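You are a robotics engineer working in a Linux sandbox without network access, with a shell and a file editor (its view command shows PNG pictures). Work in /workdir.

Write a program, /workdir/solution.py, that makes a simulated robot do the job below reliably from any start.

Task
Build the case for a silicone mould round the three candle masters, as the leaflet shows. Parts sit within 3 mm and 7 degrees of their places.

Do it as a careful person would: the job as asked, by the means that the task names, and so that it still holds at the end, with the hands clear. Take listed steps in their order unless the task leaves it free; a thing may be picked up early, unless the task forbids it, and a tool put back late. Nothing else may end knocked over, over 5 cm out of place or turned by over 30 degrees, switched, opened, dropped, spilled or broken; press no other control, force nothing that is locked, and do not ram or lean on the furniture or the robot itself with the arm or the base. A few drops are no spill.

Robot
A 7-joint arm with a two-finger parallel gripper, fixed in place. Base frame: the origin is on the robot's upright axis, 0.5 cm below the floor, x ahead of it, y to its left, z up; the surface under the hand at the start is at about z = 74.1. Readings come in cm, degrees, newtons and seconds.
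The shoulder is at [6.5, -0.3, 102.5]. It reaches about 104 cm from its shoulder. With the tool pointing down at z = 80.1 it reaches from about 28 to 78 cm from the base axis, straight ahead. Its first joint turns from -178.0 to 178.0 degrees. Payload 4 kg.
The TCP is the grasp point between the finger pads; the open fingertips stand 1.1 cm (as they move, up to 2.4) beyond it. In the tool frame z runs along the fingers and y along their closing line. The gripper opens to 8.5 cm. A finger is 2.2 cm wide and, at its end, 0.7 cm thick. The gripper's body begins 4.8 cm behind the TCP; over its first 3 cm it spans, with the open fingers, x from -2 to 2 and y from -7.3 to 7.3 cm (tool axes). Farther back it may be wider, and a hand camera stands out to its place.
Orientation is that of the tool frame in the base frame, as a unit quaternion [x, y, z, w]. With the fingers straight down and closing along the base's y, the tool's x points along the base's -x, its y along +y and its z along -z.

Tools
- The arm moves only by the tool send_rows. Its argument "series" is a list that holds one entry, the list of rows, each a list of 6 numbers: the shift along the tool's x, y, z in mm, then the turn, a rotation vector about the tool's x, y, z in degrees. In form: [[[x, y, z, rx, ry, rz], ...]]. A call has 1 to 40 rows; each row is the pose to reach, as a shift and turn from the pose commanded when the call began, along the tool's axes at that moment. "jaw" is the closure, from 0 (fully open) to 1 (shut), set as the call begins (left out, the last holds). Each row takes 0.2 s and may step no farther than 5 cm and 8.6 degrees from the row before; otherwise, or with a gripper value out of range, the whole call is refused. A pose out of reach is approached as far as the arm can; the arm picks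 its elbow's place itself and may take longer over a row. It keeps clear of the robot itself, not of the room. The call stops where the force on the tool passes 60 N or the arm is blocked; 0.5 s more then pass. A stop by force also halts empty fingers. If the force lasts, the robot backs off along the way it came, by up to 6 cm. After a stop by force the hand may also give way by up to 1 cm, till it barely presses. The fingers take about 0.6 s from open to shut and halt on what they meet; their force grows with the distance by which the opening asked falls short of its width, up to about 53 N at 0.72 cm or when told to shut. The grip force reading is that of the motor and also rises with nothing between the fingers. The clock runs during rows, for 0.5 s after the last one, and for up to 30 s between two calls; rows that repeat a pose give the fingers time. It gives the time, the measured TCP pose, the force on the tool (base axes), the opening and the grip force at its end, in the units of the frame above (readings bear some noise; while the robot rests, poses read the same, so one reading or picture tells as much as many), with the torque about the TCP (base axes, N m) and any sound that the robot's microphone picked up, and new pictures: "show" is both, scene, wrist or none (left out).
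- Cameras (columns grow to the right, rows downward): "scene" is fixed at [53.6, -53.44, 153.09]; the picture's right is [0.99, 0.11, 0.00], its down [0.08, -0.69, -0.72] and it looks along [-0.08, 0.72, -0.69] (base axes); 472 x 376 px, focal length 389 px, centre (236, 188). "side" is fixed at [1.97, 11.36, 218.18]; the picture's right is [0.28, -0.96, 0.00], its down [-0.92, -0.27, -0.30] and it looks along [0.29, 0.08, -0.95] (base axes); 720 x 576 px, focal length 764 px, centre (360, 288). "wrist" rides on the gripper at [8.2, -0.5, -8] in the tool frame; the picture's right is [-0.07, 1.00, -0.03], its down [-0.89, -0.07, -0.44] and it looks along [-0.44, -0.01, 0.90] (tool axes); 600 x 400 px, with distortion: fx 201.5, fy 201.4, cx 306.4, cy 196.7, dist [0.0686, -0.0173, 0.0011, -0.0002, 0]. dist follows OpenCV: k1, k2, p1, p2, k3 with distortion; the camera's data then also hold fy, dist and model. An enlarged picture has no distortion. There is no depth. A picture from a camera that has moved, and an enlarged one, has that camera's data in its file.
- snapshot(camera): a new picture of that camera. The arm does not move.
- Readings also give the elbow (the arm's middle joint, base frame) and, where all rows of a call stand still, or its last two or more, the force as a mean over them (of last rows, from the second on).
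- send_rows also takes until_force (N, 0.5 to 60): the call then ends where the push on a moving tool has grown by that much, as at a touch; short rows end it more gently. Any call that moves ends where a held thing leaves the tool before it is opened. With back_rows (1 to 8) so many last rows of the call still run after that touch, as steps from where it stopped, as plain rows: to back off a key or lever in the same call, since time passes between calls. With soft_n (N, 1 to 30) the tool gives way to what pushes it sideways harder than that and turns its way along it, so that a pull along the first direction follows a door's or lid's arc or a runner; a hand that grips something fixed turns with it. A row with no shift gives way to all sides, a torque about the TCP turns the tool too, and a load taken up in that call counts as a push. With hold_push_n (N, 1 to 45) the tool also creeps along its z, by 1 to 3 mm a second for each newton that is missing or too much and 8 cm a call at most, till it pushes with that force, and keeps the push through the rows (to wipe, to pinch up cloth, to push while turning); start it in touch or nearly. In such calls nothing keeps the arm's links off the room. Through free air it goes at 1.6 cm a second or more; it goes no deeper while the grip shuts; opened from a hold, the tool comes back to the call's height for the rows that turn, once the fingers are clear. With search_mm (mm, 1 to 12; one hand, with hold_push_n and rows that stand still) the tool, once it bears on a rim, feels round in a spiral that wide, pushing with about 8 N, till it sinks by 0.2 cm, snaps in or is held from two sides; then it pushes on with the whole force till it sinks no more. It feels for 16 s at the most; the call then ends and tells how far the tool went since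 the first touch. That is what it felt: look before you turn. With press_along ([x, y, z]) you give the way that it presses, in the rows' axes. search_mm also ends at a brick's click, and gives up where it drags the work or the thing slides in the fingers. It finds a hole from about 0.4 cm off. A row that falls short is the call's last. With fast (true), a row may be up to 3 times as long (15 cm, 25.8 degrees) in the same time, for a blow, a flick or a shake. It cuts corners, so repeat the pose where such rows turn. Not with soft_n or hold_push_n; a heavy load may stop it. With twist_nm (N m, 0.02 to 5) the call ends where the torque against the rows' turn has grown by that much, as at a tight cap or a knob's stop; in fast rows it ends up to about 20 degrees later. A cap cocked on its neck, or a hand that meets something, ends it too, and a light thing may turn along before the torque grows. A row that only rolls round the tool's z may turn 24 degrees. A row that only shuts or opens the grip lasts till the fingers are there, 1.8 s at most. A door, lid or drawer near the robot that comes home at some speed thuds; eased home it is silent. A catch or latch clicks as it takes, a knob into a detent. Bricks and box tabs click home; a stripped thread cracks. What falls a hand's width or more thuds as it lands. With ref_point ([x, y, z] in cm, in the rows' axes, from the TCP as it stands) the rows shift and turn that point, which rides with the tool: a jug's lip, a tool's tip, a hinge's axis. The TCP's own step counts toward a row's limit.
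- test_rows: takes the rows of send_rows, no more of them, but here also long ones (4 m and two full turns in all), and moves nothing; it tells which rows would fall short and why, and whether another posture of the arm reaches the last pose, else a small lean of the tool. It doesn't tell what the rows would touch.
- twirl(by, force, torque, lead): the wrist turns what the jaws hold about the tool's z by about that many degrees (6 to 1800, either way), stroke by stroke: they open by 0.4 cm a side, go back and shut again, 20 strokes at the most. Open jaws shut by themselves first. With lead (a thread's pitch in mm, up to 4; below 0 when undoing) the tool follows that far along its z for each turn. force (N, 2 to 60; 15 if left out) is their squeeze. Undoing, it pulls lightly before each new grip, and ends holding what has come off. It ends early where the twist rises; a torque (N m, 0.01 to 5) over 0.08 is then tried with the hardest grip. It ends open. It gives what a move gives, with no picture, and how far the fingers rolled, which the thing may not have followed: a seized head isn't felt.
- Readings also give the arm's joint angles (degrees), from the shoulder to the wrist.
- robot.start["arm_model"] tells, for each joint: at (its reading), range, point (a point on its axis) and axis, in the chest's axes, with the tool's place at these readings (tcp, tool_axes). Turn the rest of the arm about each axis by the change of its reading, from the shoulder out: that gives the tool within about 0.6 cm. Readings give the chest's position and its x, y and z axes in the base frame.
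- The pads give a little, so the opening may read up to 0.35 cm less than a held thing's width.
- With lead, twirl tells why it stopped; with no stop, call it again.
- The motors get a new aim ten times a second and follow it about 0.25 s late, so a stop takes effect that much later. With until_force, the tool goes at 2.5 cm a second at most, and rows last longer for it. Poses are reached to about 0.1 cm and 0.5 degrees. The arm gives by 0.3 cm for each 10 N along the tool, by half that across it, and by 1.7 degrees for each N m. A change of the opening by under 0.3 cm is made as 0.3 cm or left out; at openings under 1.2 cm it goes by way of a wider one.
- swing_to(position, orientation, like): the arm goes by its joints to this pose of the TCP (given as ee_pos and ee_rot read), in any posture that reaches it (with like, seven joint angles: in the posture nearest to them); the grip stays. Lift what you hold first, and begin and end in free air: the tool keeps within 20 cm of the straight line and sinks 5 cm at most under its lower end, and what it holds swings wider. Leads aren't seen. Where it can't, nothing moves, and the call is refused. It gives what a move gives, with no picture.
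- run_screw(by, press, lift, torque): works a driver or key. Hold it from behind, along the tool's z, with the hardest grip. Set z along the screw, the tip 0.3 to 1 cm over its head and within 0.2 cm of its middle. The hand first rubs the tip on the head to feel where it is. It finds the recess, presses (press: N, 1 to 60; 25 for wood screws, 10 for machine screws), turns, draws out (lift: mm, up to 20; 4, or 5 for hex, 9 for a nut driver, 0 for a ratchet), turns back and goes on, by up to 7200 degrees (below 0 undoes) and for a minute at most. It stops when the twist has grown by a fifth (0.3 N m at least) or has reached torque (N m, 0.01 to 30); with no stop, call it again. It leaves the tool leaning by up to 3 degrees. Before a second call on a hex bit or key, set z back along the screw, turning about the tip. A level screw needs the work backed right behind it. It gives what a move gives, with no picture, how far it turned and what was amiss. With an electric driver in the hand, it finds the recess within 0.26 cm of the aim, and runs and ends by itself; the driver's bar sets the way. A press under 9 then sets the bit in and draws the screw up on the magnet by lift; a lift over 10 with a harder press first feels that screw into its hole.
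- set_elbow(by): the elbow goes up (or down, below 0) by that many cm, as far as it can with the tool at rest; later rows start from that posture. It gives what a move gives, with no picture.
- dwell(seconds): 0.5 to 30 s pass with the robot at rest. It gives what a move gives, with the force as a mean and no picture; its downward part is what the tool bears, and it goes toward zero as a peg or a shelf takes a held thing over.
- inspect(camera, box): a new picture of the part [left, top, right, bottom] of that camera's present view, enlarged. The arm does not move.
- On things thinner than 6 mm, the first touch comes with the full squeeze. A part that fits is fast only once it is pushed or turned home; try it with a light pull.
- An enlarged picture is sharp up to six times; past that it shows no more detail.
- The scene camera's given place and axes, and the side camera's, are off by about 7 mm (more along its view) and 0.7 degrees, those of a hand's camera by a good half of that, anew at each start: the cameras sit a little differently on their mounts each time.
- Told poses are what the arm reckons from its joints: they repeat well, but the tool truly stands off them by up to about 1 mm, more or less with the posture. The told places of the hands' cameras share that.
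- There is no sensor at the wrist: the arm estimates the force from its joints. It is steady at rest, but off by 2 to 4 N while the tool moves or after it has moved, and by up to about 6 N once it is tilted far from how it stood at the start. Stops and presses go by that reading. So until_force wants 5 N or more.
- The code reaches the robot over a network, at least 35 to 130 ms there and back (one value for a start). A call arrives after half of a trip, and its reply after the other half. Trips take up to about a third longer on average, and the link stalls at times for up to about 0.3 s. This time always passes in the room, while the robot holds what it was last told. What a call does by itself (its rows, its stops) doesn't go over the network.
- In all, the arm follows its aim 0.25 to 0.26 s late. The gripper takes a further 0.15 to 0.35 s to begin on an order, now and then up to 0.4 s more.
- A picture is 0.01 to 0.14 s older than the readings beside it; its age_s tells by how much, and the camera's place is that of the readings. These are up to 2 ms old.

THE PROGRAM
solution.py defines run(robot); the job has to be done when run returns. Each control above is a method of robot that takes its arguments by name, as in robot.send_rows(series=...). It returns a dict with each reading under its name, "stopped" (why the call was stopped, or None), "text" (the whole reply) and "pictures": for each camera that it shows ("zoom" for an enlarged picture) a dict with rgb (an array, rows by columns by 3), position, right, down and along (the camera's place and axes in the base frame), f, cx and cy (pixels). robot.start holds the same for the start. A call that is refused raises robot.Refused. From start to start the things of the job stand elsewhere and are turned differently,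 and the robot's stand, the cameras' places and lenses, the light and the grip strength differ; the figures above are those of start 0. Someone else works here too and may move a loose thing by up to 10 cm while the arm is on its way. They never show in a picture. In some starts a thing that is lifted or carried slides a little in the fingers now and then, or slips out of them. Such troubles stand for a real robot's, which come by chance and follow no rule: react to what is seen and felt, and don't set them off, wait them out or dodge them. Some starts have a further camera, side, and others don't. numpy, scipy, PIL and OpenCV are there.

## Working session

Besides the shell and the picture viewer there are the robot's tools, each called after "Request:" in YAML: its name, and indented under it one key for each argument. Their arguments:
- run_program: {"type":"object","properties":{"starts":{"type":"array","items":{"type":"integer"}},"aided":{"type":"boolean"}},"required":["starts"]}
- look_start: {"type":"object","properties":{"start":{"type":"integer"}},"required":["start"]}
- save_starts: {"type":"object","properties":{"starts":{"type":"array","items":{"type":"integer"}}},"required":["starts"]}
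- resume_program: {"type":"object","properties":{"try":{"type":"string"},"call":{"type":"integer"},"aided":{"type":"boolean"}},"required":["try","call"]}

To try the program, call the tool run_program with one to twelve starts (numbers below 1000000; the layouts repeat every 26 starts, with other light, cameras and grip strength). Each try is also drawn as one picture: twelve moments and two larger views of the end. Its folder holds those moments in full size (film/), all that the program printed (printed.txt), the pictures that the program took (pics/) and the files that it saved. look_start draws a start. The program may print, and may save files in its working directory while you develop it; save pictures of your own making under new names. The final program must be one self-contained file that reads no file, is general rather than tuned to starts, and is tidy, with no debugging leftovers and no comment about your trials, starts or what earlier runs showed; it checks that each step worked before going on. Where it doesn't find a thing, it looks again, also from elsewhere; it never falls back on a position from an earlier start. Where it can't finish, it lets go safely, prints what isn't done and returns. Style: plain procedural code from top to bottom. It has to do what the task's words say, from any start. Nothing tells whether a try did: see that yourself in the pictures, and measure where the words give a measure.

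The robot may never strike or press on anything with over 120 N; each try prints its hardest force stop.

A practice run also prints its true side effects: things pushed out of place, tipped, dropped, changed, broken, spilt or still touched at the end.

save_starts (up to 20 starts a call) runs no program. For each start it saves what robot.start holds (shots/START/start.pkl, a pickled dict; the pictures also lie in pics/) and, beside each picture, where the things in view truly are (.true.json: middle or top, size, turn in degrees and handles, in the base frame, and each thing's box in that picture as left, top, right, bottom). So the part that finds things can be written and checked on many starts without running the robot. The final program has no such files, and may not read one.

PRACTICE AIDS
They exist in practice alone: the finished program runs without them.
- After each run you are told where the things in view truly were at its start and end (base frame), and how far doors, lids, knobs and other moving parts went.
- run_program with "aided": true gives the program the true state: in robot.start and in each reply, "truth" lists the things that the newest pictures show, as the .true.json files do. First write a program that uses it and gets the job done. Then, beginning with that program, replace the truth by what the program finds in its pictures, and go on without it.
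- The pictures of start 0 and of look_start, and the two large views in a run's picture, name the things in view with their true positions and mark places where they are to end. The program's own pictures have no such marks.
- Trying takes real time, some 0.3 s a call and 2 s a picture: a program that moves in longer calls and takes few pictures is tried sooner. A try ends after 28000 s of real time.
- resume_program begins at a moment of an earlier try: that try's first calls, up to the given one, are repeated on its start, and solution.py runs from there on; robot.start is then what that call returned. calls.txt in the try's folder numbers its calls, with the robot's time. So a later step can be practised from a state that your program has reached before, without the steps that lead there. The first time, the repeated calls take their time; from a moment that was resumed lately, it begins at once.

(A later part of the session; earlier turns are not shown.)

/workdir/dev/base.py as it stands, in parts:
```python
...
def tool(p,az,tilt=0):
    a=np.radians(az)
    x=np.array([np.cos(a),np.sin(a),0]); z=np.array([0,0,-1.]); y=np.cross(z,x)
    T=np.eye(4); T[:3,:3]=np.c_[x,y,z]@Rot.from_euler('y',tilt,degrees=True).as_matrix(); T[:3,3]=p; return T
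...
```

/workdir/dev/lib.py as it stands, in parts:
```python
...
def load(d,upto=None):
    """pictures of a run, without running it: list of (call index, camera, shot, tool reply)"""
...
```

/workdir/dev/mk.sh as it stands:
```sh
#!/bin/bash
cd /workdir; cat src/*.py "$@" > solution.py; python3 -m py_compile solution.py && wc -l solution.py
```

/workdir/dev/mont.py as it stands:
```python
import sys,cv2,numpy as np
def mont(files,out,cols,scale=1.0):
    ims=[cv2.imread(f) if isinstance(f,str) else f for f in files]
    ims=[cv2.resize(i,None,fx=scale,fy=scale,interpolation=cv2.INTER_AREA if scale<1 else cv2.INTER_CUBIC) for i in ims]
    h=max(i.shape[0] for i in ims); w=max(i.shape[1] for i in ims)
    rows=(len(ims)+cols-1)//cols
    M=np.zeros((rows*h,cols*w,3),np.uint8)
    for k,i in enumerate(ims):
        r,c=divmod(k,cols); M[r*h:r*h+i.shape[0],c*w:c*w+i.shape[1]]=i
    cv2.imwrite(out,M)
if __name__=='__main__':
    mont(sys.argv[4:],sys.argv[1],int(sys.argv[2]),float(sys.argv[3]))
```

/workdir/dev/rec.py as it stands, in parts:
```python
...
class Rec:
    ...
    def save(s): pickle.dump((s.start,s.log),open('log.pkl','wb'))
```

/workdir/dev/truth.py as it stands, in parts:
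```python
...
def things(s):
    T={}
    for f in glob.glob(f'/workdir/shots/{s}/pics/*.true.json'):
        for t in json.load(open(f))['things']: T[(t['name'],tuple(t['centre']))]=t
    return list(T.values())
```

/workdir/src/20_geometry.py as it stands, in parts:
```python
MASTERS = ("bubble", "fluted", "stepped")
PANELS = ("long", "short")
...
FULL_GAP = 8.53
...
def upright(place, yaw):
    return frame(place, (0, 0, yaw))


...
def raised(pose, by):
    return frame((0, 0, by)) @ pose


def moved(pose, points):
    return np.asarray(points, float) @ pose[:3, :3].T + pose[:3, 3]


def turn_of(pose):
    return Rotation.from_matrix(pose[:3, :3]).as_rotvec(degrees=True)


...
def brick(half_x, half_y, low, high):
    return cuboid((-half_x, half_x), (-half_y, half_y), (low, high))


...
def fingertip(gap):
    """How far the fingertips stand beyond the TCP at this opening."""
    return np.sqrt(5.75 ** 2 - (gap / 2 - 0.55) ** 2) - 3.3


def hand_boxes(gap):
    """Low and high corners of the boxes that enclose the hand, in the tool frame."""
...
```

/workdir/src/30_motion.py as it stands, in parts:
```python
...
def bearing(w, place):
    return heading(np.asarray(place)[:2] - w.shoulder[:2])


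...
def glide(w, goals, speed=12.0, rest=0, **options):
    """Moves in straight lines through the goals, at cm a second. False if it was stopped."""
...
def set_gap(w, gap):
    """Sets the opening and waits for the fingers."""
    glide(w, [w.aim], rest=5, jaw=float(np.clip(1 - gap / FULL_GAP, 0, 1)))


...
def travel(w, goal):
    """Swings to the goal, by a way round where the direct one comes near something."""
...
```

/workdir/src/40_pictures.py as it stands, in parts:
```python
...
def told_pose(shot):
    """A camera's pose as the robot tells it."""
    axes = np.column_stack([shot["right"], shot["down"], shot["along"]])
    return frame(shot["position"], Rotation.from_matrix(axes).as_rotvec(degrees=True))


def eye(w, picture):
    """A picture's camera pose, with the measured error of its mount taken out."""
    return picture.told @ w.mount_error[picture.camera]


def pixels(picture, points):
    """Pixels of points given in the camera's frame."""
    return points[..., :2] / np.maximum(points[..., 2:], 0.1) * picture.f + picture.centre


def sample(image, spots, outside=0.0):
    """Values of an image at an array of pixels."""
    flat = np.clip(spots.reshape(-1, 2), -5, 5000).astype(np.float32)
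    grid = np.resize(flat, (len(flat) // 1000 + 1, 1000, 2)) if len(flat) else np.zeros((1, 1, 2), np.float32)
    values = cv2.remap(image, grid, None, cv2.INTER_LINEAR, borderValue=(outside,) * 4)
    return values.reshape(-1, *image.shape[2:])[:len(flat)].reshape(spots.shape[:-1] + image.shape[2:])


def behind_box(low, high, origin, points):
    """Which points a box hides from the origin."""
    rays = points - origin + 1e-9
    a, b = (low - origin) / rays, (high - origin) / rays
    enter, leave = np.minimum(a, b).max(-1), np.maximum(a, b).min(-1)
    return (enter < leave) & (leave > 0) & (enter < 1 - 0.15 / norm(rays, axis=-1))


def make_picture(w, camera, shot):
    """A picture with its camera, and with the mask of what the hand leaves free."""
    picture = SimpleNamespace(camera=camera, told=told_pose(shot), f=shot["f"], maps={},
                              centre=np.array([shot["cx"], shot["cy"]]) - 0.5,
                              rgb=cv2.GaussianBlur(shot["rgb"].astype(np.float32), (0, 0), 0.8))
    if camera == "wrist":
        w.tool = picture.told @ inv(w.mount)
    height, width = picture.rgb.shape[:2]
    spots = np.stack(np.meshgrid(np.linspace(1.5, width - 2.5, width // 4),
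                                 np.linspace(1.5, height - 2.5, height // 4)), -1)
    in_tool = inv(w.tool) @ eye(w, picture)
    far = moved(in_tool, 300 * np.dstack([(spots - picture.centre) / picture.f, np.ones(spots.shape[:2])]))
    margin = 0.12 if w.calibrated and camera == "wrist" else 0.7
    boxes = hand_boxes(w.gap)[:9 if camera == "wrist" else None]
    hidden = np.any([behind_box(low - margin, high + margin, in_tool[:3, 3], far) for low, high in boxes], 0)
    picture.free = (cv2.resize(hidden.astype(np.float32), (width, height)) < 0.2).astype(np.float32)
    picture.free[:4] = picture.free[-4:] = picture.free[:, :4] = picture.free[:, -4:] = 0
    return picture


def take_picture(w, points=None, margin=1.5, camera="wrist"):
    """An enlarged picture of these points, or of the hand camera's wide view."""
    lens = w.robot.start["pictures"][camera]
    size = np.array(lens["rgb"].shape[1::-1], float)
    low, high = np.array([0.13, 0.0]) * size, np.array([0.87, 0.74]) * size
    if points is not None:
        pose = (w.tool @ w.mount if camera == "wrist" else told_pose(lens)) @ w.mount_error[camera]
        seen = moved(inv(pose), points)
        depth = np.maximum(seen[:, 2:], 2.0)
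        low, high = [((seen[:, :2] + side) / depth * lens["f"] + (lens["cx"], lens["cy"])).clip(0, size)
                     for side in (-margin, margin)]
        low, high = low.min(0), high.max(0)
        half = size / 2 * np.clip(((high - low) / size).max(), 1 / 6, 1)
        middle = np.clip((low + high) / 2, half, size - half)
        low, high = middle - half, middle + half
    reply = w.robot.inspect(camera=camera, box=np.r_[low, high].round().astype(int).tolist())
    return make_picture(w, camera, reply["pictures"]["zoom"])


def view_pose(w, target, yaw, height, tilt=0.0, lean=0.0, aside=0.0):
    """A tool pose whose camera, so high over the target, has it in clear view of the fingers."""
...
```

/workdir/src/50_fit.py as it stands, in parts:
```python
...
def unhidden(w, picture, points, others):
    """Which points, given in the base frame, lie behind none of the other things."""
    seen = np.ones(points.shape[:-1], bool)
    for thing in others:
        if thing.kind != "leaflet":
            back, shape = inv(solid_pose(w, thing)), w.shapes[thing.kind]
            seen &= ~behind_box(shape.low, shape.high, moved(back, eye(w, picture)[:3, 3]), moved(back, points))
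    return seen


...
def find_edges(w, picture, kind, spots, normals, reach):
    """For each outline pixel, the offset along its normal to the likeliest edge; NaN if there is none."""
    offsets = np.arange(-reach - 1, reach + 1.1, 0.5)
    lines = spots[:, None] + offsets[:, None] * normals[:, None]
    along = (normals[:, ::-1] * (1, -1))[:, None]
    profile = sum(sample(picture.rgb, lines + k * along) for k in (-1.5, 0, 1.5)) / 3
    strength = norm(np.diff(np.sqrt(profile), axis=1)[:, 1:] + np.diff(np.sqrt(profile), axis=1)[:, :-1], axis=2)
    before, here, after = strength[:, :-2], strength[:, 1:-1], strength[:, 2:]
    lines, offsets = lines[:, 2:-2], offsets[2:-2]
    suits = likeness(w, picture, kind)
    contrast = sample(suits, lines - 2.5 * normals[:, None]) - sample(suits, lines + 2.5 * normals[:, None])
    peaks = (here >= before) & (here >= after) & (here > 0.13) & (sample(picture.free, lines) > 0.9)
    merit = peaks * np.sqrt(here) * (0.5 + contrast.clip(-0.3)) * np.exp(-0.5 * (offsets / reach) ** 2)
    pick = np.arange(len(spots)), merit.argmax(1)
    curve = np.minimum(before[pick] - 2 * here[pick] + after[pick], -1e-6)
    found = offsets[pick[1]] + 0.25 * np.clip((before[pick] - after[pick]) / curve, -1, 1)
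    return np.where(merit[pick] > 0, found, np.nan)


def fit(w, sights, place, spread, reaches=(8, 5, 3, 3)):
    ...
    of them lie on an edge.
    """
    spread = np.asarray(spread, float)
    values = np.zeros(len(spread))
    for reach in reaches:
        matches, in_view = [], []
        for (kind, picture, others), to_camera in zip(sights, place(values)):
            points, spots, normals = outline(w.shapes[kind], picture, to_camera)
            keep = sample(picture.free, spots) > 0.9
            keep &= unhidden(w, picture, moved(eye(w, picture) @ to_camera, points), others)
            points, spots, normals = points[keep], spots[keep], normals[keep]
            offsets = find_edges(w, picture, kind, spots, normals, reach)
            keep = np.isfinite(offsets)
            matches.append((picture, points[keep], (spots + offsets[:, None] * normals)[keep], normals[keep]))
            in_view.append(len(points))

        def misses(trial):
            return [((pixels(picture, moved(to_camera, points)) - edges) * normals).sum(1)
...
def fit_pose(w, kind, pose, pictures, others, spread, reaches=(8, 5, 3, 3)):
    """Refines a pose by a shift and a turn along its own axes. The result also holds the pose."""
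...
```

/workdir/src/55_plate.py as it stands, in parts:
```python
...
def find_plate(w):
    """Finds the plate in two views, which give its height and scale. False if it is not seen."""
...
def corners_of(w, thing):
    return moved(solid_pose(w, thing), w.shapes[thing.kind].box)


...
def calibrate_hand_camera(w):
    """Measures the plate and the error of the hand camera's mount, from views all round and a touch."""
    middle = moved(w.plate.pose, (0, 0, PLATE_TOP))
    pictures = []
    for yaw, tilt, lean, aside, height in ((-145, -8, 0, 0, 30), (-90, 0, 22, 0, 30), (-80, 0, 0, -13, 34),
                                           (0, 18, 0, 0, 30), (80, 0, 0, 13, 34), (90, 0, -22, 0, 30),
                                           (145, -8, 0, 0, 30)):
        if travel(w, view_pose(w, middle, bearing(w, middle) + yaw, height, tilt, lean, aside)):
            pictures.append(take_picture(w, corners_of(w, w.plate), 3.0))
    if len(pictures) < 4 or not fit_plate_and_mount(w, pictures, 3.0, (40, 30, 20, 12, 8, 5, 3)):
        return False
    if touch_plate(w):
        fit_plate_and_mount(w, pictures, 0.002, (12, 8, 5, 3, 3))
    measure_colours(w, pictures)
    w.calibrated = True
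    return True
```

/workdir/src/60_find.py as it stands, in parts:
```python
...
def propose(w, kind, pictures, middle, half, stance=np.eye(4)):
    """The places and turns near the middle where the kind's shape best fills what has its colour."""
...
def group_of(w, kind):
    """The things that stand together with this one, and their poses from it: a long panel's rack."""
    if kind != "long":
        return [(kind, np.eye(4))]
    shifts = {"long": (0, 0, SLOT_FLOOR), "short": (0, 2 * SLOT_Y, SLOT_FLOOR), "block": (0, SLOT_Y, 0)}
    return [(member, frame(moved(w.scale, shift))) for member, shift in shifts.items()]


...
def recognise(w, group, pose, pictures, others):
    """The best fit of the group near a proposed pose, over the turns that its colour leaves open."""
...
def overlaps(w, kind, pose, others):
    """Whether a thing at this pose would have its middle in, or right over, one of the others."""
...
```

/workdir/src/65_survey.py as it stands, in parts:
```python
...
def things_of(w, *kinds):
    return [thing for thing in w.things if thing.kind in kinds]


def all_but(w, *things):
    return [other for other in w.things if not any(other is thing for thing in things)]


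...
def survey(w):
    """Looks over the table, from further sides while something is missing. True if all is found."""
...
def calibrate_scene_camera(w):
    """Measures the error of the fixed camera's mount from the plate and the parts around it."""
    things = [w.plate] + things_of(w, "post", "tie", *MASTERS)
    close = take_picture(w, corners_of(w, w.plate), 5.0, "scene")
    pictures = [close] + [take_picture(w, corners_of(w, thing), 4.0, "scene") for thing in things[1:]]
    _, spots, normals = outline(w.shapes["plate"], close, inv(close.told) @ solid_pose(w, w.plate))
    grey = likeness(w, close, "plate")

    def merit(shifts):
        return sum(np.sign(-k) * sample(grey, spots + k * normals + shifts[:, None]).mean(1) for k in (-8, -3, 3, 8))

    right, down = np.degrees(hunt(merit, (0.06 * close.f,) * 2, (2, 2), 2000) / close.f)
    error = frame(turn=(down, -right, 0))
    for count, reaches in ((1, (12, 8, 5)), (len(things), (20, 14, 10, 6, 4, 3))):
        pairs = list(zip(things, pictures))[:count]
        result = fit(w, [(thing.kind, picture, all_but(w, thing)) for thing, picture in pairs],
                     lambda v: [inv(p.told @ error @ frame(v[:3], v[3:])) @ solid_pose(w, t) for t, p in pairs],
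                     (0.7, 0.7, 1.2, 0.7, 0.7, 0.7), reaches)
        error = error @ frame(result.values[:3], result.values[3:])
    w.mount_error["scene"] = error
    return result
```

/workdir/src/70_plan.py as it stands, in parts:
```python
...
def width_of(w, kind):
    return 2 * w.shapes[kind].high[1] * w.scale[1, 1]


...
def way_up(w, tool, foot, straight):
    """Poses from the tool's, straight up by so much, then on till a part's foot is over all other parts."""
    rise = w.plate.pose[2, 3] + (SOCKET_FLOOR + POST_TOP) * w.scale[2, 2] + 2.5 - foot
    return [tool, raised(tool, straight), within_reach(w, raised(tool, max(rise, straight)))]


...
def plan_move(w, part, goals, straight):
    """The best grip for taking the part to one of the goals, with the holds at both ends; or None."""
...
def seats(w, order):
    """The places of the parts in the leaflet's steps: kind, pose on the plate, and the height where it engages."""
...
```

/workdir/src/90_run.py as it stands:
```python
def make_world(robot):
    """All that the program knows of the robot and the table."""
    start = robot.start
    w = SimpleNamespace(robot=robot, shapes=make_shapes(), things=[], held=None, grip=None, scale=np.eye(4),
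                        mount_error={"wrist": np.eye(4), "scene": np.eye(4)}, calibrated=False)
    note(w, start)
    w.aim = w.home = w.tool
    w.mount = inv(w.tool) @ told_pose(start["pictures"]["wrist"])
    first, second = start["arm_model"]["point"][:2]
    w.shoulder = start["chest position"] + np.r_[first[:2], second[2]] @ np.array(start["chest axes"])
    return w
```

View /workdir/pics/m1.png

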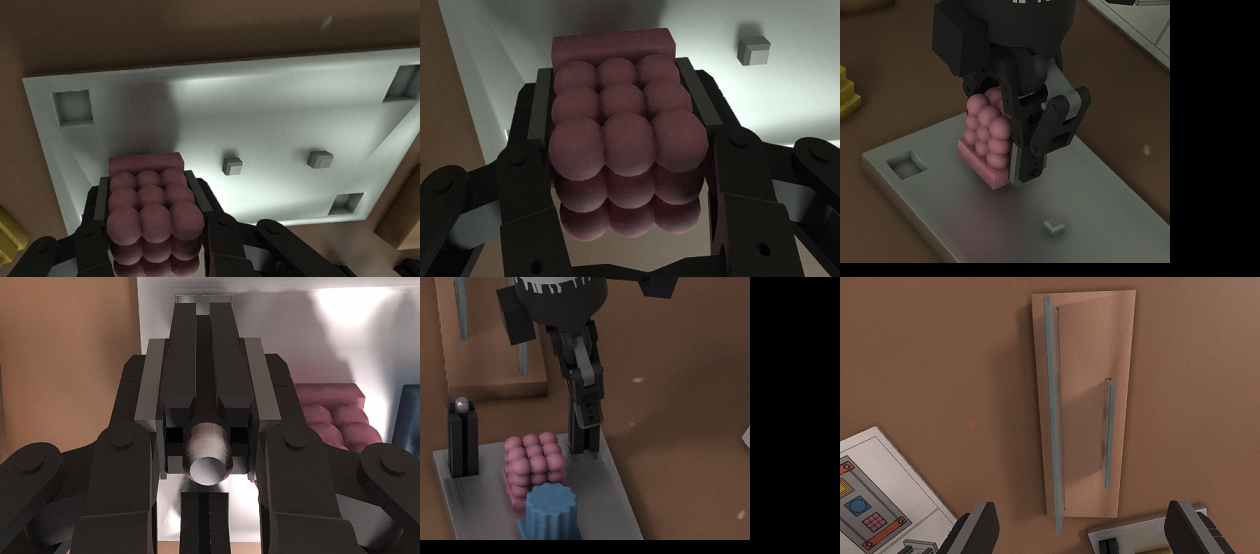

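```bash
cd /workdir
python3 - <<'E'
s=open('src/40_pictures.py').read()
a=s.index('def make_picture'); b=s.index('def take_picture')
s=s[:a]+'''def behind_hand(picture, points):
    """Which points, given in the camera's frame, the hand hides."""
    origin, points = picture.in_tool[:3, 3], moved(picture.in_tool, points)
    return np.any([behind_box(low, high, origin, points) for low, high in picture.hand], 0)


def make_picture(w, camera, shot):
    """A picture with its camera, and with the mask of what the hand leaves free."""
    picture = SimpleNamespace(camera=camera, told=told_pose(shot), f=shot["f"], maps={},
                              centre=np.array([shot["cx"], shot["cy"]]) - 0.5,
                              rgb=cv2.GaussianBlur(shot["rgb"].astype(np.float32), (0, 0), 0.8))
    if camera == "wrist":
        w.tool = picture.told @ inv(w.mount)
    margin = 0.1 if camera in w.calibrated else 0.7
    picture.in_tool = inv(w.tool) @ eye(w, picture)
    picture.hand = hand_boxes(w.gap)[:9 if camera == "wrist" else None] + [[-margin], [margin]]
    height, width = picture.rgb.shape[:2]
    spots = np.stack(np.meshgrid(np.linspace(1.5, width - 2.5, width // 4),
                                 np.linspace(1.5, height - 2.5, height // 4)), -1)
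    hidden = behind_hand(picture, 300 * np.dstack([(spots - picture.centre) / picture.f, np.ones(spots.shape[:2])]))
    picture.inside = np.pad(np.ones((height - 8, width - 8), np.float32), 4)
    picture.free = picture.inside * (cv2.resize(hidden.astype(np.float32), (width, height)) < 0.2)
    return picture


'''+s[b:]
open('src/40_pictures.py','w').write(s)

s=open('src/50_fit.py').read()
s=s.replace('''    """Which points, given in the base frame, lie behind none of the other things."""
    seen = np.ones(points.shape[:-1], bool)
''','''    """Which points, given in the base frame, are in the picture and behind neither the hand nor the others."""
    ahead = moved(inv(eye(w, picture)), points)
    seen = (sample(picture.inside, pixels(picture, ahead)) > 0.9) & ~behind_hand(picture, ahead)
''')
s=s.replace('''            keep = sample(picture.free, spots) > 0.9
            keep &= unhidden(''','''            keep = unhidden(''')
s=s.replace("(sample(picture.free, lines) > 0.9)","(sample(picture.inside, lines) > 0.9)")
open('src/50_fit.py','w').write(s)
s=open('src/55_plate.py').read()
s=s.replace("    w.calibrated = True\n","    w.calibrated.append(\"wrist\")\n")
open('src/55_plate.py','w').write(s)
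s=open('src/65_survey.py').read()
s=s.replace('''    w.mount_error["scene"] = error
    return result
''','''    if result.share > 0.6:
        w.mount_error["scene"] = error
        w.calibrated.append("scene")
''')
open('src/65_survey.py','w').write(s)
s=open('src/90_run.py').read()
s=s.replace("calibrated=False","calibrated=[]")
open('src/90_run.py','w').write(s)
E
cat > src/75_handle.py <<'E'
# ---------------------------------------------------------------- looking again

def look_at(w, thing, margin=2.0):
    """Enlarged pictures of a thing from the calibrated cameras."""
    return [take_picture(w, corners_of(w, thing), margin, camera) for camera in w.calibrated]


def confirm(w, part):
    """Measures a resting part from where the hand is. False if it is not about where it was."""
    spread = np.abs(part.pose[:3, :3]).T @ [(0.5, 0.4), (0.5, 0.4), (0.06, 5)]
    result = fit_pose(w, part.kind, part.pose, look_at(w, part), all_but(w, part), spread.T.ravel(), (16, 10, 6, 4))
    LOG('confirm', result.values, result.on_edge, result.in_view)
    if result.share > 0.65:
        part.pose = result.pose
    return result.share > 0.65


def relocate(w, part):
    """Looks for a part round the place where it was last known. False if it is not seen."""
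    middle = np.r_[part.pose[:2, 3], w.plate.pose[2, 3]]
    set_gap(w, FULL_GAP)
    pictures = []
    for yaw, tilt, lean, aside in ((-90, 0, 0, -14), (-90, 12, 10, 10), (-90, -25, 0, 0)):
        if travel(w, view_pose(w, middle, bearing(w, middle) + yaw, 30, tilt, lean, aside)):
            pictures.append(take_picture(w, middle + brick(15, 15, 0, 5)))
    pictures.append(take_picture(w, middle + brick(15, 15, 0, 5), 0, "scene"))
    others = all_but(w, part)
    stance = group_of(w, "long")[0][1] if part.kind in PANELS else np.eye(4)
    for pose in propose(w, part.kind, pictures, middle, 20, stance):
        if not overlaps(w, part.kind, pose, others):
            result = recognise(w, [(part.kind, np.eye(4))], pose, pictures, others)
            LOG('relocate', result.pose[:3, 3], result.share)
            if result.share > 0.66:
                part.pose = result.pose
                return True
    return False


# ---------------------------------------------------------------- handling

def holding(w):
    return w.held is not None and abs(w.gap + 0.08 - width_of(w, w.held.kind)) < 0.25 and w.reply["gripper_force"] > 10


def let_go(w, gap):
    """Opens the fingers so far and draws the hand up, clear of the parts."""
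    w.held = None
    set_gap(w, gap)
    glide(w, way_up(w, w.aim, moved(w.aim, (0, 0, fingertip(0)))[2], 3.5)[1:])
    set_gap(w, FULL_GAP)


def grasp(w, part, plan):
    """Takes the part and lifts it. False if it is not in the hand then."""
    down, lifted, high = plan.pick.way
    set_gap(w, plan.pick.gap)
    if glide(w, [high, lifted, down], until_force=12):
        set_gap(w, 0)
        w.held, w.grip = part, plan.grip
        if holding(w) and glide(w, [lifted, high], speed=8) and holding(w):
            return True
    LOG('grasp failed', w.reply["stopped"], w.gap, w.tool[2, 3] - down[2, 3])
    return False


def measure_hold(w, base):
    """Measures the held part, and the thing that is to take it as the hand sees it. Gives that one's pose."""
    part, others = w.held, all_but(w, w.held)
    seen = fit_pose(w, base.kind, base.pose, [take_picture(w, corners_of(w, base), 1.0)], all_but(w, base),
                    (0.1, 0.1, 0.04, 0.02, 0.02, 0.2), (6, 4, 3))
    pictures = look_at(w, part, 1.0)
    for picture in pictures[1:]:
        picture.told = seen.pose @ inv(base.pose) @ picture.told
    spread = np.array([0.06, 0.06, 0.06, 0.4, 0.5, 0.7])
    firm = fit_pose(w, part.kind, w.tool @ w.grip, pictures, others, spread, (8, 5, 4))
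    slid = fit_pose(w, part.kind, w.tool @ w.grip, pictures, others, spread * (10, 1, 10, 1, 10, 1), (40, 28, 18, 12, 8, 5, 4))
    LOG('hold', seen.values[[0,1,2,5]], firm.values, firm.on_edge, firm.in_view, slid.values, slid.on_edge, slid.in_view)
    result = slid if slid.share > firm.share + 0.07 else firm
    w.grip = inv(w.tool) @ result.pose
    return seen.pose


def insert(w, seat, plan):
    offset = seat.offset @ plan.put.turn
    goal = w.plate.pose @ offset
    if not travel(w, plan.put.way[2]) or not holding(w):
        return False
    for attempt in range(4):
        for k in range(3):
            hover = raised(goal, seat.depth + 0.8) @ inv(w.grip)
            glide(w, [hover], speed=8)
            if not holding(w):
                return False
            goal = measure_hold(w, w.plate) @ offset
            if norm((raised(goal, seat.depth + 0.8) @ inv(w.grip) - hover)[:3, 3]) < 0.25:
                break
        glide(w, [raised(goal, seat.depth + 0.4) @ inv(w.grip)], speed=3)
        ok = glide(w, [raised(goal, -0.6) @ inv(w.grip)], speed=2.0, until_force=7)
        error = inv(goal) @ w.tool @ w.grip
        LOG('down', w.reply["stopped"][:30] if not ok else '', error[:3, 3], turn_of(error), w.reply["force"], w.reply["torque"])
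        if error[2, 3] < 0.25:
            break
    part = w.held
    let_go(w, plan.put.gap)
    part.pose = w.plate.pose @ offset
    result = fit_pose(w, part.kind, part.pose, look_at(w, part), all_but(w, part), (0.2, 0.2, 0.4, 2, 2, 3), (16, 10, 6, 4))
    LOG('check', result.values, result.on_edge, result.in_view)
    return True


def fill(w, seat):
    part = [p for p in things_of(w, seat.kind) if not p.placed][0]
    goal = w.plate.pose @ seat.offset
    for attempt in range(4):
        plan = plan_move(w, part, [goal], seat.depth + 0.8)
        if not plan or not travel(w, plan.pick.way[2]):
            LOG('noplan', bool(plan))
            break
        if confirm(w, part):
            plan = plan_move(w, part, [goal], seat.depth + 0.8) or plan
            travel(w, plan.pick.way[2]) if norm(turn_of(inv(w.aim) @ plan.pick.way[2])) > 20 else 0
            if grasp(w, part, plan) and insert(w, seat, plan):
                break
            LOG('LOST', w.reply["stopped"], w.gap)
            let_go(w, plan.pick.gap)
        if not relocate(w, part):
            LOG('not found')
            break
    part.placed = True


E
cat > dev/h1.py <<'E'

np.set_printoptions(precision=2,suppress=True,linewidth=250)
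LOGF=open('log.txt','w')
def LOG(*a): print('[%d]'%len(ROB.log),*[round(x,2) if isinstance(x,float) else x for x in a],file=LOGF,flush=True)
def dump(w,name='w.pkl',pics=()):
    d={k:v for k,v in vars(w).items() if k not in('robot','shapes','overview')}
    d['robot']=SimpleNamespace(start=w.robot.start)
    pickle.dump(d,open(name,'wb'))
KNOWN=[]
def spy(w):
    for c in ('side','scene'):
        if c in w.robot.start['pictures']: break
    T=w.robot.snapshot(camera=c).get('truth') or []
    T=T['things'] if isinstance(T,dict) else T
    for t in T:
        if not any(k['name']==t['name'] and norm(np.subtract(k['centre'],t['centre']))<.25 for k in KNOWN):
            KNOWN.append(t); LOG('TRUTH',t['name'],t['centre'],t['yaw'],t['tilt'],'z0 %.1f'%(t['foot_top_z'][0]-w.plate.pose[2,3]))
def run(robot):
    global ROB,relocate
    ROB=robot=Rec(robot)
    T=robot.start.get('truth') or []; KNOWN.extend(T['things'] if isinstance(T,dict) else T)
    rl=relocate
    def relocate(w,p): r=rl(w,p); spy(w); return r
    try:
        w=make_world(robot)
        print(find_plate(w),survey(w)); calibrate_scene_camera(w); LOG(w.calibrated,w.plate.pose[:3,3],np.diag(w.scale))
        if w.plate.pose[:3,0]@w.leaflet.pose[:3,0]<0: w.plate.pose=w.plate.pose@upright((0,0,0),180)
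        dump(w,'w0.pkl')
        for step in seats(w,MASTERS):
            for seat in step:
                LOG('==',seat.kind,w.reply['time_s'])
                fill(w,seat)
    finally: robot.save(); dump(w)
E
dev/mk.sh dev/rec.py dev/h1.py
```

```text
1228 solution.py
```

Request:
run_program:
  starts: [0,4,1,9]
  aided: true

```text
start 0: the program ran to its end; ended at 553 s after 332 calls; force stops 0; side effects: none; picture: runs/013_start0/film.png
truly, at the start (base frame, cm): mould case plate middle [61.6, 24.3, 75.3], turned -54.0 degrees; corner post middle [56.6, 1.8, 78.5], turned -69.0 degrees; corner post middle [53.9, -4.7, 78.5], turned -68.0 degrees; corner post middle [61.7, -5.2, 78.5], turned -74.0 degrees; corner post middle [61.7, -17.0, 78.5], turned -42.0 degrees; bubble candle master middle [42.5, 21.5, 76.7], turned 72.0 degrees; fluted candle master middle [14.5, 56.3, 76.8], turned -39.0 degrees; stepped candle master middle [44.5, 37.0, 76.7], turned -37.0 degrees; long wall panel middle [43.4, 59.7, 78.0], turned 111.0 degrees; short wall panel middle [39.1, 58.0, 78.0], turned 111.0 degrees; tie bar middle [27.7, 37.9, 74.9], turned -113.0 degrees; long wall panel middle [74.5, -1.2, 78.0], turned 126.0 degrees; short wall panel middle [70.8, -3.9, 78.0], turned 126.0 degrees; tie bar middle [80.3, 8.3, 74.9], turned 62.0 degrees; panel block middle [41.3, 58.9, 75.1], turned -69.0 degrees
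truly, at the end (base frame, cm): mould case plate middle [61.6, 24.3, 75.3], turned -54.0 degrees; corner post middle [51.4, 30.0, 79.3], turned -54.0 degrees; corner post middle [59.5, 35.8, 79.3], turned -54.0 degrees; corner post middle [63.7, 12.9, 79.3], turned -54.0 degrees; corner post middle [71.8, 18.8, 79.3], turned 36.0 degrees; bubble candle master middle [57.9, 29.5, 78.4], turned 36.0 degrees; fluted candle master middle [61.6, 24.3, 78.4], turned -144.0 degrees; stepped candle master middle [65.3, 19.3, 78.4], turned -144.0 degrees; long wall panel middle [65.7, 27.3, 79.1], turned -54.0 degrees; short wall panel middle [67.8, 15.9, 79.1], turned 36.0 degrees; tie bar middle [55.5, 32.9, 83.5], turned -54.0 degrees; long wall panel middle [57.6, 21.5, 79.1], turned 126.0 degrees; short wall panel middle [55.5, 32.9, 79.1], turned -144.0 degrees; tie bar middle [67.8, 15.9, 83.5], turned 126.0 degrees; panel block middle [72.6, -2.6, 75.1], turned -54.0 degrees; leaflet middle [83.4, 42.1, 87.1], turned -53.0 degrees
True True

start 4: the program ran to its end; ended at 559 s after 325 calls; force stops 0; side effects: none; picture: runs/013_start4/film.png
truly, at the start (base frame, cm): mould case plate middle [45.6, 44.8, 76.4], turned 140.0 degrees; corner post middle [48.0, 24.7, 79.3], turned -44.0 degrees; corner post middle [59.1, 20.2, 79.3], turned -27.0 degrees; corner post middle [66.2, 17.2, 79.3], turned -65.0 degrees; corner post middle [79.9, 11.8, 79.3], turned -21.0 degrees; bubble candle master middle [41.2, 75.9, 77.7], turned 138.0 degrees; fluted candle master middle [22.2, 45.7, 77.7], turned -6.0 degrees; stepped candle master middle [8.9, 53.0, 77.7], turned -122.0 degrees; long wall panel middle [22.1, 69.2, 78.9], turned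 134.0 degrees; short wall panel middle [18.5, 65.7, 78.9], turned 134.0 degrees; tie bar middle [1.4, 60.5, 76.0], turned -21.0 degrees; long wall panel middle [72.4, 30.7, 78.9], turned 123.0 degrees; short wall panel middle [68.2, 28.0, 78.9], turned 123.0 degrees; tie bar middle [48.2, 19.3, 76.0], turned 49.0 degrees; panel block middle [70.3, 29.4, 76.2], turned -57.0 degrees
truly, at the end (base frame, cm): mould case plate middle [45.6, 44.8, 76.4], turned 140.0 degrees; corner post middle [50.8, 33.3, 80.1], turned -40.0 degrees; corner post middle [57.8, 41.6, 80.1], turned -40.0 degrees; corner post middle [40.3, 56.3, 80.1], turned -40.0 degrees; corner post middle [33.4, 48.0, 80.1], turned 50.0 degrees; bubble candle master middle [40.3, 49.2, 79.2], turned -130.0 degrees; fluted candle master middle [45.5, 44.7, 79.3], turned -130.0 degrees; stepped candle master middle [50.8, 40.4, 79.2], turned 140.0 degrees; long wall panel middle [49.1, 48.9, 79.9], turned -40.0 degrees; short wall panel middle [54.3, 37.5, 79.9], turned 50.0 degrees; tie bar middle [36.9, 52.1, 84.0], turned -40.0 degrees; long wall panel middle [42.1, 40.6, 79.9], turned 140.0 degrees; short wall panel middle [36.8, 52.1, 79.9], turned -130.0 degrees; tie bar middle [54.3, 37.5, 84.0], turned 140.0 degrees; panel block middle [70.4, 29.5, 76.2], turned -57.0 degrees; leaflet middle [76.0, 64.8, 88.9], turned -30.0 degrees
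REFUSED swing_to it found no way there; nothing moved
True True

start 1: the program ran to its end; ended at 542 s after 298 calls; force stops 0; side effects: none; picture: runs/013_start1/film.png
truly, at the start (base frame, cm): mould case plate middle [51.7, 42.6, 79.5], turned 127.0 degrees; corner post middle [50.9, 18.3, 82.6], turned -44.0 degrees; corner post middle [55.8, 15.3, 82.6], turned -39.0 degrees; corner post middle [54.9, 5.6, 82.6], turned -68.0 degrees; corner post middle [59.4, 14.2, 82.6], turned -46.0 degrees; bubble candle master middle [17.7, 54.4, 80.9], turned -45.0 degrees; fluted candle master middle [30.7, 35.8, 80.9], turned -45.0 degrees; stepped candle master middle [27.5, 42.6, 80.9], turned -48.0 degrees; long wall panel middle [30.3, 62.4, 82.2], turned 150.0 degrees; short wall panel middle [28.3, 58.9, 82.2], turned 150.0 degrees; tie bar middle [39.4, 64.2, 79.1], turned -106.0 degrees; long wall panel middle [68.9, 20.7, 82.2], turned 135.0 degrees; short wall panel middle [66.1, 17.8, 82.2], turned 135.0 degrees; tie bar middle [63.1, 2.6, 79.1], turned 19.0 degrees; panel block middle [67.5, 19.2, 79.3], turned -45.0 degrees
truly, at the end (base frame, cm): mould case plate middle [51.7, 42.6, 79.5], turned 127.0 degrees; corner post middle [42.7, 47.3, 83.5], turned 37.0 degrees; corner post middle [53.7, 32.6, 83.5], turned 38.0 degrees; corner post middle [49.7, 52.6, 83.5], turned -53.0 degrees; corner post middle [60.7, 37.9, 83.5], turned -53.0 degrees; bubble candle master middle [48.5, 47.0, 82.5], turned -143.0 degrees; fluted candle master middle [51.8, 42.6, 82.6], turned -53.0 degrees; stepped candle master middle [55.0, 38.2, 82.5], turned 37.0 degrees; long wall panel middle [48.2, 39.9, 83.2], turned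 127.0 degrees; short wall panel middle [46.2, 50.0, 83.2], turned 37.0 degrees; tie bar middle [57.2, 35.3, 87.6], turned -53.0 degrees; long wall panel middle [55.2, 45.2, 83.2], turned -53.0 degrees; short wall panel middle [57.2, 35.3, 83.2], turned -143.0 degrees; tie bar middle [46.3, 49.9, 87.6], turned 127.0 degrees; panel block middle [67.5, 19.2, 79.3], turned -45.0 degrees; leaflet middle [71.8, 60.9, 92.7], turned -38.0 degrees
True True

start 9: the program ran to its end; ended at 504 s after 277 calls; force stops 0; side effects: none; picture: runs/013_start9/film.png
truly, at the start (base frame, cm): mould case plate middle [50.3, 35.4, 75.3], turned 7.0 degrees; corner post middle [53.6, 17.0, 78.2], turned -52.0 degrees; corner post middle [50.0, 10.7, 78.2], turned -60.0 degrees; corner post middle [60.3, 7.0, 78.2], turned -103.0 degrees; corner post middle [71.2, -1.4, 78.2], turned -55.0 degrees; bubble candle master middle [25.6, 46.1, 76.6], turned 28.0 degrees; fluted candle master middle [60.4, 64.1, 76.6], turned 171.0 degrees; stepped candle master middle [20.1, 56.3, 76.6], turned -80.0 degrees; long wall panel middle [34.0, 57.0, 77.8], turned 106.0 degrees; short wall panel middle [29.7, 55.8, 77.8], turned 106.0 degrees; tie bar middle [25.6, 73.4, 74.9], turned 54.0 degrees; long wall panel middle [67.9, 16.0, 77.8], turned 131.0 degrees; short wall panel middle [64.5, 13.0, 77.8], turned 131.0 degrees; tie bar middle [73.7, -12.4, 74.9], turned 16.0 degrees; panel block middle [31.8, 56.4, 75.1], turned -74.0 degrees
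truly, at the end (base frame, cm): mould case plate middle [44.6, 39.1, 75.3], turned 4.0 degrees; corner post middle [59.9, 41.6, 78.2], turned 7.0 degrees; corner post middle [40.5, 44.0, 76.7], turned -16.0 degrees; corner post middle [61.2, 31.8, 78.2], turned -83.0 degrees; corner post middle [40.8, 29.2, 78.2], turned 7.0 degrees; bubble candle master middle [44.3, 34.6, 78.1], turned 7.0 degrees; fluted candle master middle [60.4, 64.1, 76.6], turned 171.0 degrees; stepped candle master middle [56.6, 36.2, 78.1], turned -172.0 degrees; long wall panel middle [49.7, 40.6, 78.7], turned 6.0 degrees; short wall panel middle [60.6, 36.7, 77.2], turned 98.0 degrees; tie bar middle [60.6, 36.7, 82.2], turned 7.0 degrees; long wall panel middle [51.0, 30.6, 77.2], turned -173.0 degrees; short wall panel middle [40.2, 34.1, 78.7], turned -84.0 degrees; tie bar middle [37.6, 32.3, 76.7], turned 98.0 degrees; leaflet middle [80.0, 43.9, 87.5], turned -62.0 degrees; panel block middle [66.2, 14.5, 75.1], turned -49.0 degrees
True True
```

```bash
cd /workdir; for s in 0 4 1; do echo "--$s"; grep -v "hold\|confirm\|down\|check\|==" runs/013_start$s/log.txt | grep -v "TRUTH.*z0 [01]\.[6-9]" | cut -c1-150; done; echo; head -12 runs/013_start9/log.txt | cut -c1-200; grep -A30 "== long" runs/013_start1/log.txt | cut -c1-200 | sed 's/  */ /g'
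```

```text
--0
[51] ['wrist', 'scene'] [61.61 24.38 74.04] [1.05 1.05 1.04 1.  ]
[276] LOST the held thing left the tool; the commanded pose is now the measured one 0.0
[287] relocate [27.94 38.5  74.07] 0.99
[288] TRUTH tie bar [27.9, 38.5, 74.9] -115.0 0 z0 0.1
--4
[52] ['wrist', 'scene'] [45.51 44.77 75.17] [1.14 1.14 0.97 1.  ]
[78] grasp failed stopped in row 6: the held thing left the tool; the commanded pose is now the measured one 3.35 7.95
[78] LOST stopped in row 6: the held thing left the tool; the commanded pose is now the measured one 3.35
[92] relocate [21.77 43.89 75.22] 0.91
[93] TRUTH fluted candle master [21.8, 43.9, 77.7] -35.0 0 z0 0.0
[93] TRUTH panel block [20.3, 67.4, 76.2] -46.0 0 z0 0.0
--1
[51] ['wrist', 'scene'] [51.69 42.63 78.24] [0.92 0.92 1.03 1.  ]

[51] ['wrist'] [50.39 35.33 74.1 ] [1.03 1.03 0.95 1.  ]
[51] == bubble 78.0
[53] confirm [-0.07 -0.01  0.01  0.01  0.16  0.24] [128] [132]
[61] hold [0. 0. 0. 0.] [-0.06 -0.01  0.04 -0.06 -0.14 -0.06] [104] [116] [-0.07 -0.01  0.05 -0.08 -0.05 -0.07] [104] [116]
[63] down stopped in row 5: the force on [-0.    0.11 -0.  ] [ 0.28 -0.16  0.26] [1.2, 0.1, 0.2] [0.09, 0.25, 0.14]
[67] check [ 0.06 -0.03 -0.06  0.19  0.23 -0.09] [131] [132]
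[67] == fluted 116.8
[67] noplan False
[67] == stepped 116.8
[69] confirm [ 0.01 -0.11  0.01 -0.03 -0.05 -0.56] [92] [100]
[77] hold [-0.   -0.03 -0.   -0.02] [-0.01 -0.01  0.03 -0.06 -0.07 -0.1 ] [76] [93] [ 0.02 -0.01  0.05 -0.03 -0.81 -0.03] [76] [95]
[79] down stopped in row 5: the force on [0.01 0.05 0.01] [ 0.05 -0.08 -0.22] [0.5, 0.0, -1.3] [0.04, 0.18, 0.11]
[184] == long 324.4
[187] confirm [-0.08 0.05 0.02 0.2 -0.07 0.01] [148 148] [148 148]
[196] hold [ 0.07 0. 0.01 -0.01] [-0.05 0. -0.01 -0.12 -0.08 0. ] [123 145] [134 147] [-0.07 -0.01 -0.16 -0.11 0.11 -0.02] [122 144] [135 148]
[198] down stopped in row 23: the force o [-0.01 -0.06 -0. ] [-0.02 -0.03 -0.21] [-1.4, 1.1, 0.2] [-0.21, -0.12, -0.07]
[203] check [ 0. 0.02 -0.15 -0.15 -0.54 -0.12] [127 82] [128 82]
[203] == long 359.1
[206] confirm [-0.05 -0.01 0.01 -0.08 -0.03 0.16] [145 148] [150 148]
[215] hold [ 0.05 -0.01 -0. 0.01] [ 0.01 -0.01 0.02 -0.16 0. 0.05] [118 154] [135 155] [ 0.02 -0.01 0.05 -0.15 -0.18 0.07] [119 153] [135 154]
[217] down stopped in row 23: the force o [ 0.02 -0.04 -0. ] [-0.21 0.11 0.18] [-1.3, 1.0, -0.3] [-0.22, -0.06, -0.07]
[222] check [ 0. -0.03 -0.1 -0.21 -0.08 0.19] [176 153] [179 154]
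[222] == short 403.9
[225] confirm [ 0.07 0.01 -0.03 -0.05 -0.05 0.1 ] [122 125] [127 125]
[234] hold [ 0.01 -0.03 -0. 0.01] [-0.18 0.02 0.13 -0.02 -0.33 -0.22] [ 99 169] [105 169] [-0.21 0.01 0.16 -0.01 -0.03 -0.13] [101 169] [105 169]
[236] down stopped in row 23: the force o [0.11 0.02 0.03] [ 0.01 -0.23 -0.13] [-0.6, 0.1, 1.2] [-0.01, -0.03, -0.05]
[241] check [-0. 0.05 0.04 0.3 0.22 0.24] [72 64] [75 64]
[241] == short 439.9
[244] confirm [-0.05 -0.01 -0.02 -0.02 -0.03 0.19] [124 126] [127 126]
[253] hold [-0.02 -0.02 0. 0.02] [ 0.02 0.01 0.06 -0.03 -0.21 -0.13] [100 162] [109 162] [ 0.04 0. 0.1 -0.05 -0.55 -0.07] [102 161] [110 162]
[255] down stopped in row 23: the force o [ 0.04 -0.01 0.01] [ 0.01 -0.1 -0.2 ] [-0.1, 0.9, 0.5] [-0.11, 0.04, -0.14]
[260] check [-0. 0.05 0.07 0.35 -0.4 0.14] [74 79] [77 79]
[260] == tie 476.3
[263] confirm [ 0.01 0.02 -0.06 -0.37 0.15 0.22] [156 131] [156 136]
[272] hold [ 0.04 -0.04 -0. -0. ] [ 0.02 0.04 0.05 -0.04 -0.06 -0.56] [ 92 109] [106 116] [ 0.03 0.04 0.06 -0.05 -0.07 -0.56] [ 94 111] [105 116]
[274] down stopped in row 6: the force on [0.03 0.01 0.19] [ 0.04 -0.2 0. ] [-0.7, 1.2, 0.6] [-0.25, 0.09, -0.05]
[279] check [ 0.02 -0.05 0.27 0.04 -0.14 0.09] [142 135] [156 140]
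[279] == tie 508.4
[282] confirm [-0.03 0.09 0.04 -0.17 0. -0.09] [153 105] [156 108]
[291] hold [-0. -0.05 0.01 0.03] [-0. 0.01 -0.06 -0.03 -0.12 0.21] [ 91 106] [115 114] [ 0.06 0.01 -0.09 0.01 -0.33 0.2 ] [100 114] [114 115]
[293] down stopped in row 6: the force on [ 0.07 -0.02 0.21] [ 0.12 -0.08 0.06] [-0.7, 0.8, 0.0] [-0.13, 0.09, -0.01]
[298] check [-0.01 0.01 0.22 0.75 0.06 0.09] [150 130] [156 130]
```

```bash
cd /workdir && cat > dev/t1.py <<'E'
from lib import *
ims=[]
for d in('013_start1','013_start4'):
    w,pic,out,log=load(d)
    for j in(-2,-1): p=pic(j); ims.append(cv2.resize((255*(p.raw[:,:,::-1]/255)**.6).astype('uint8'),None,fx=1.2,fy=1.2))
    T=log[-1][2]['truth']; print([(t['name'][:5],t['size'],t['foot_top_z'],t['tilt']) for t in T])
mont(ims,'pics/m1.png',2,1)
E
python3 dev/t1.py; grep -A4 "== tie" runs/013_start[04]/log.txt | grep "down\|check" | cut -c1-150; grep "hold\|==" runs/013_start9/log.txt | cut -c1-60 | sed 's/  */ /g' | tr '\n' ' '
```

```text
[('mould', [22.9, 12.4, 2.5], [78.3, 80.7], 0), ('corne', [1.8, 1.8, 8.8], [79.1, 87.8], 0), ('corne', [1.8, 1.8, 8.8], [79.1, 87.8], 0), ('corne', [1.8, 1.8, 8.8], [79.1, 87.8], 0), ('corne', [1.8, 1.8, 8.8], [79.1, 87.8], 0), ('bubbl', [3.9, 3.9, 5.3], [79.9, 85.2], 0), ('flute', [3.9, 3.9, 5.4], [79.9, 85.3], 0), ('stepp', [3.9, 3.9, 5.3], [79.9, 85.2], 0), ('long ', [17.3, 0.4, 6.6], [79.9, 86.5], 0), ('short', [7.7, 0.4, 6.6], [79.9, 86.5], 0), ('tie b', [1.8, 11.0, 1.6], [86.8, 88.5], 0), ('long ', [17.3, 0.4, 6.6], [79.9, 86.5], 0), ('short', [7.7, 0.4, 6.6], [79.9, 86.5], 0), ('tie b', [1.8, 11.0, 1.6], [86.8, 88.5], 0), ('panel', [19.3, 7.3, 2.1], [78.3, 80.3], 0), ('leafl', [41.6, 17.6, 28.8], [78.3, 107.1], 0)]
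[('mould', [28.5, 15.4, 2.3], [75.2, 77.5], 0), ('corne', [2.3, 2.3, 8.2], [76.0, 84.2], 0), ('corne', [2.3, 2.3, 8.2], [76.0, 84.2], 0), ('corne', [2.3, 2.3, 8.2], [76.0, 84.2], 0), ('corne', [2.3, 2.3, 8.2], [76.0, 84.2], 0), ('bubbl', [4.8, 4.8, 4.9], [76.8, 81.7], 0), ('flute', [4.8, 4.8, 5.0], [76.8, 81.8], 0), ('stepp', [4.8, 4.8, 4.9], [76.8, 81.7], 0), ('long ', [21.5, 0.5, 6.2], [76.8, 82.9], 0), ('short', [9.6, 0.5, 6.2], [76.8, 82.9], 0), ('tie b', [2.3, 13.7, 1.5], [83.2, 84.8], 0), ('long ', [21.5, 0.5, 6.2], [76.8, 82.9], 0), ('short', [9.6, 0.5, 6.2], [76.8, 82.9], 0), ('tie b', [2.3, 13.7, 1.5], [83.2, 84.8], 0), ('panel', [23.9, 9.1, 1.9], [75.2, 77.2], 0), ('leafl', [48.3, 22.1, 27.3], [75.2, 102.6], 0)]
runs/013_start0/log.txt-[321] down stopped in row 6: the force on [-0.   -0.02  0.26] [-0.04  0.2   0.  ] [0.8, -2.2, 1.9] [0.43, 0.24, -0.02]
runs/013_start4/log.txt-[301] down stopped in row 6: the force on [ 0.06 -0.02  0.14] [-0.11  0.06  0.16] [0.4, 1.2, -1.4] [-0.14, 0.13, -0.13]
runs/013_start4/log.txt-[306] check [ 0.04 -0.06  0.16 -0.88 -0.05  0.2 ] [153 144] [156 144]
runs/013_start4/log.txt-[320] down stopped in row 6: the force on [ 0.06 -0.05  0.13] [-0.16  0.18 -0.01] [1.2, -0.4, 1.3] [-0.13, 0.15, -0.08]
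runs/013_start4/log.txt-[325] check [ 0.   -0.01  0.11 -0.38 -0.05 -0.12] [144 134] [156 135]
[51] == bubble 78.0 [61] hold [0. 0. 0. 0.] [-0.06 -0.01 0.04 -0.06 -0.14 -0.06 [67] == fluted 116.8 [67] == stepped 116.8 [77] hold [-0. -0.03 -0. -0.02] [-0.01 -0.01 0.03 -0.06 [83] == post 148.1 [94] hold [ 0.01 0. -0. 0. ] [-0.06 -0.02 0.02 0.07 [100] == post 181.8 [110] hold [-0. -0.01 0. -0. ] [-0.05 -0.02 0. 0.0 [115] hold [-0. -0. 0. -0.] [-0.04 -0. -0.01 0.03 0.09  [120] hold [ 0. 0.01 0. -0.01] [-0.01 0. -0.01 0.0 [125] hold [ 0. 0. 0. -0.01] [-0.01 -0. -0.01 -0.  [131] == post 218.0 [141] hold [0. 0. 0. 0.] [ 0.04 -0.01 -0.06 0.1 0.19 0.0 [147] == post 247.5 [157] hold [ 0. 0.02 -0. -0.01] [-0.03 -0.01 0.02 0.2 [163] == long 277.3 [173] hold [-0. -0. -0. -0.] [ 0.01 -0.03 0. 0.13 0.05  [176] hold [-0. 0.01 0. 0. ] [ 0. -0. -0. 0.0 [182] == long 314.0 [192] hold [-0.01 -0. -0. -0. ] [ 0.01 -0.01 0.01 0.0 [197] hold [-0. -0.02 -0. -0. ] [ 0. -0. 0. 0.0 [202] hold [-0. -0. -0. 0.] [ 0. -0. 0. 0.01 -0.02  [207] hold [-0. 0. 0. 0.] [-0. -0. 0. 0. -0.02  [213] == short 369.6 [223] hold [ 0.01 -0. -0. 0.01] [-0.03 -0.01 0. 0.1 [229] == short 405.1 [239] hold [ 0.02 -0.02 -0. 0.01] [ 0. -0.01 0. 0.1 [245] == tie 436.6 [255] hold [ 0.01 0. -0. 0. ] [-0.03 -0.03 -0.01 0.0 [261] == tie 474.6 [271] hold [-0. 0. 0. -0.] [ 0. -0.03 0.01 0.03 -0.03  
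```

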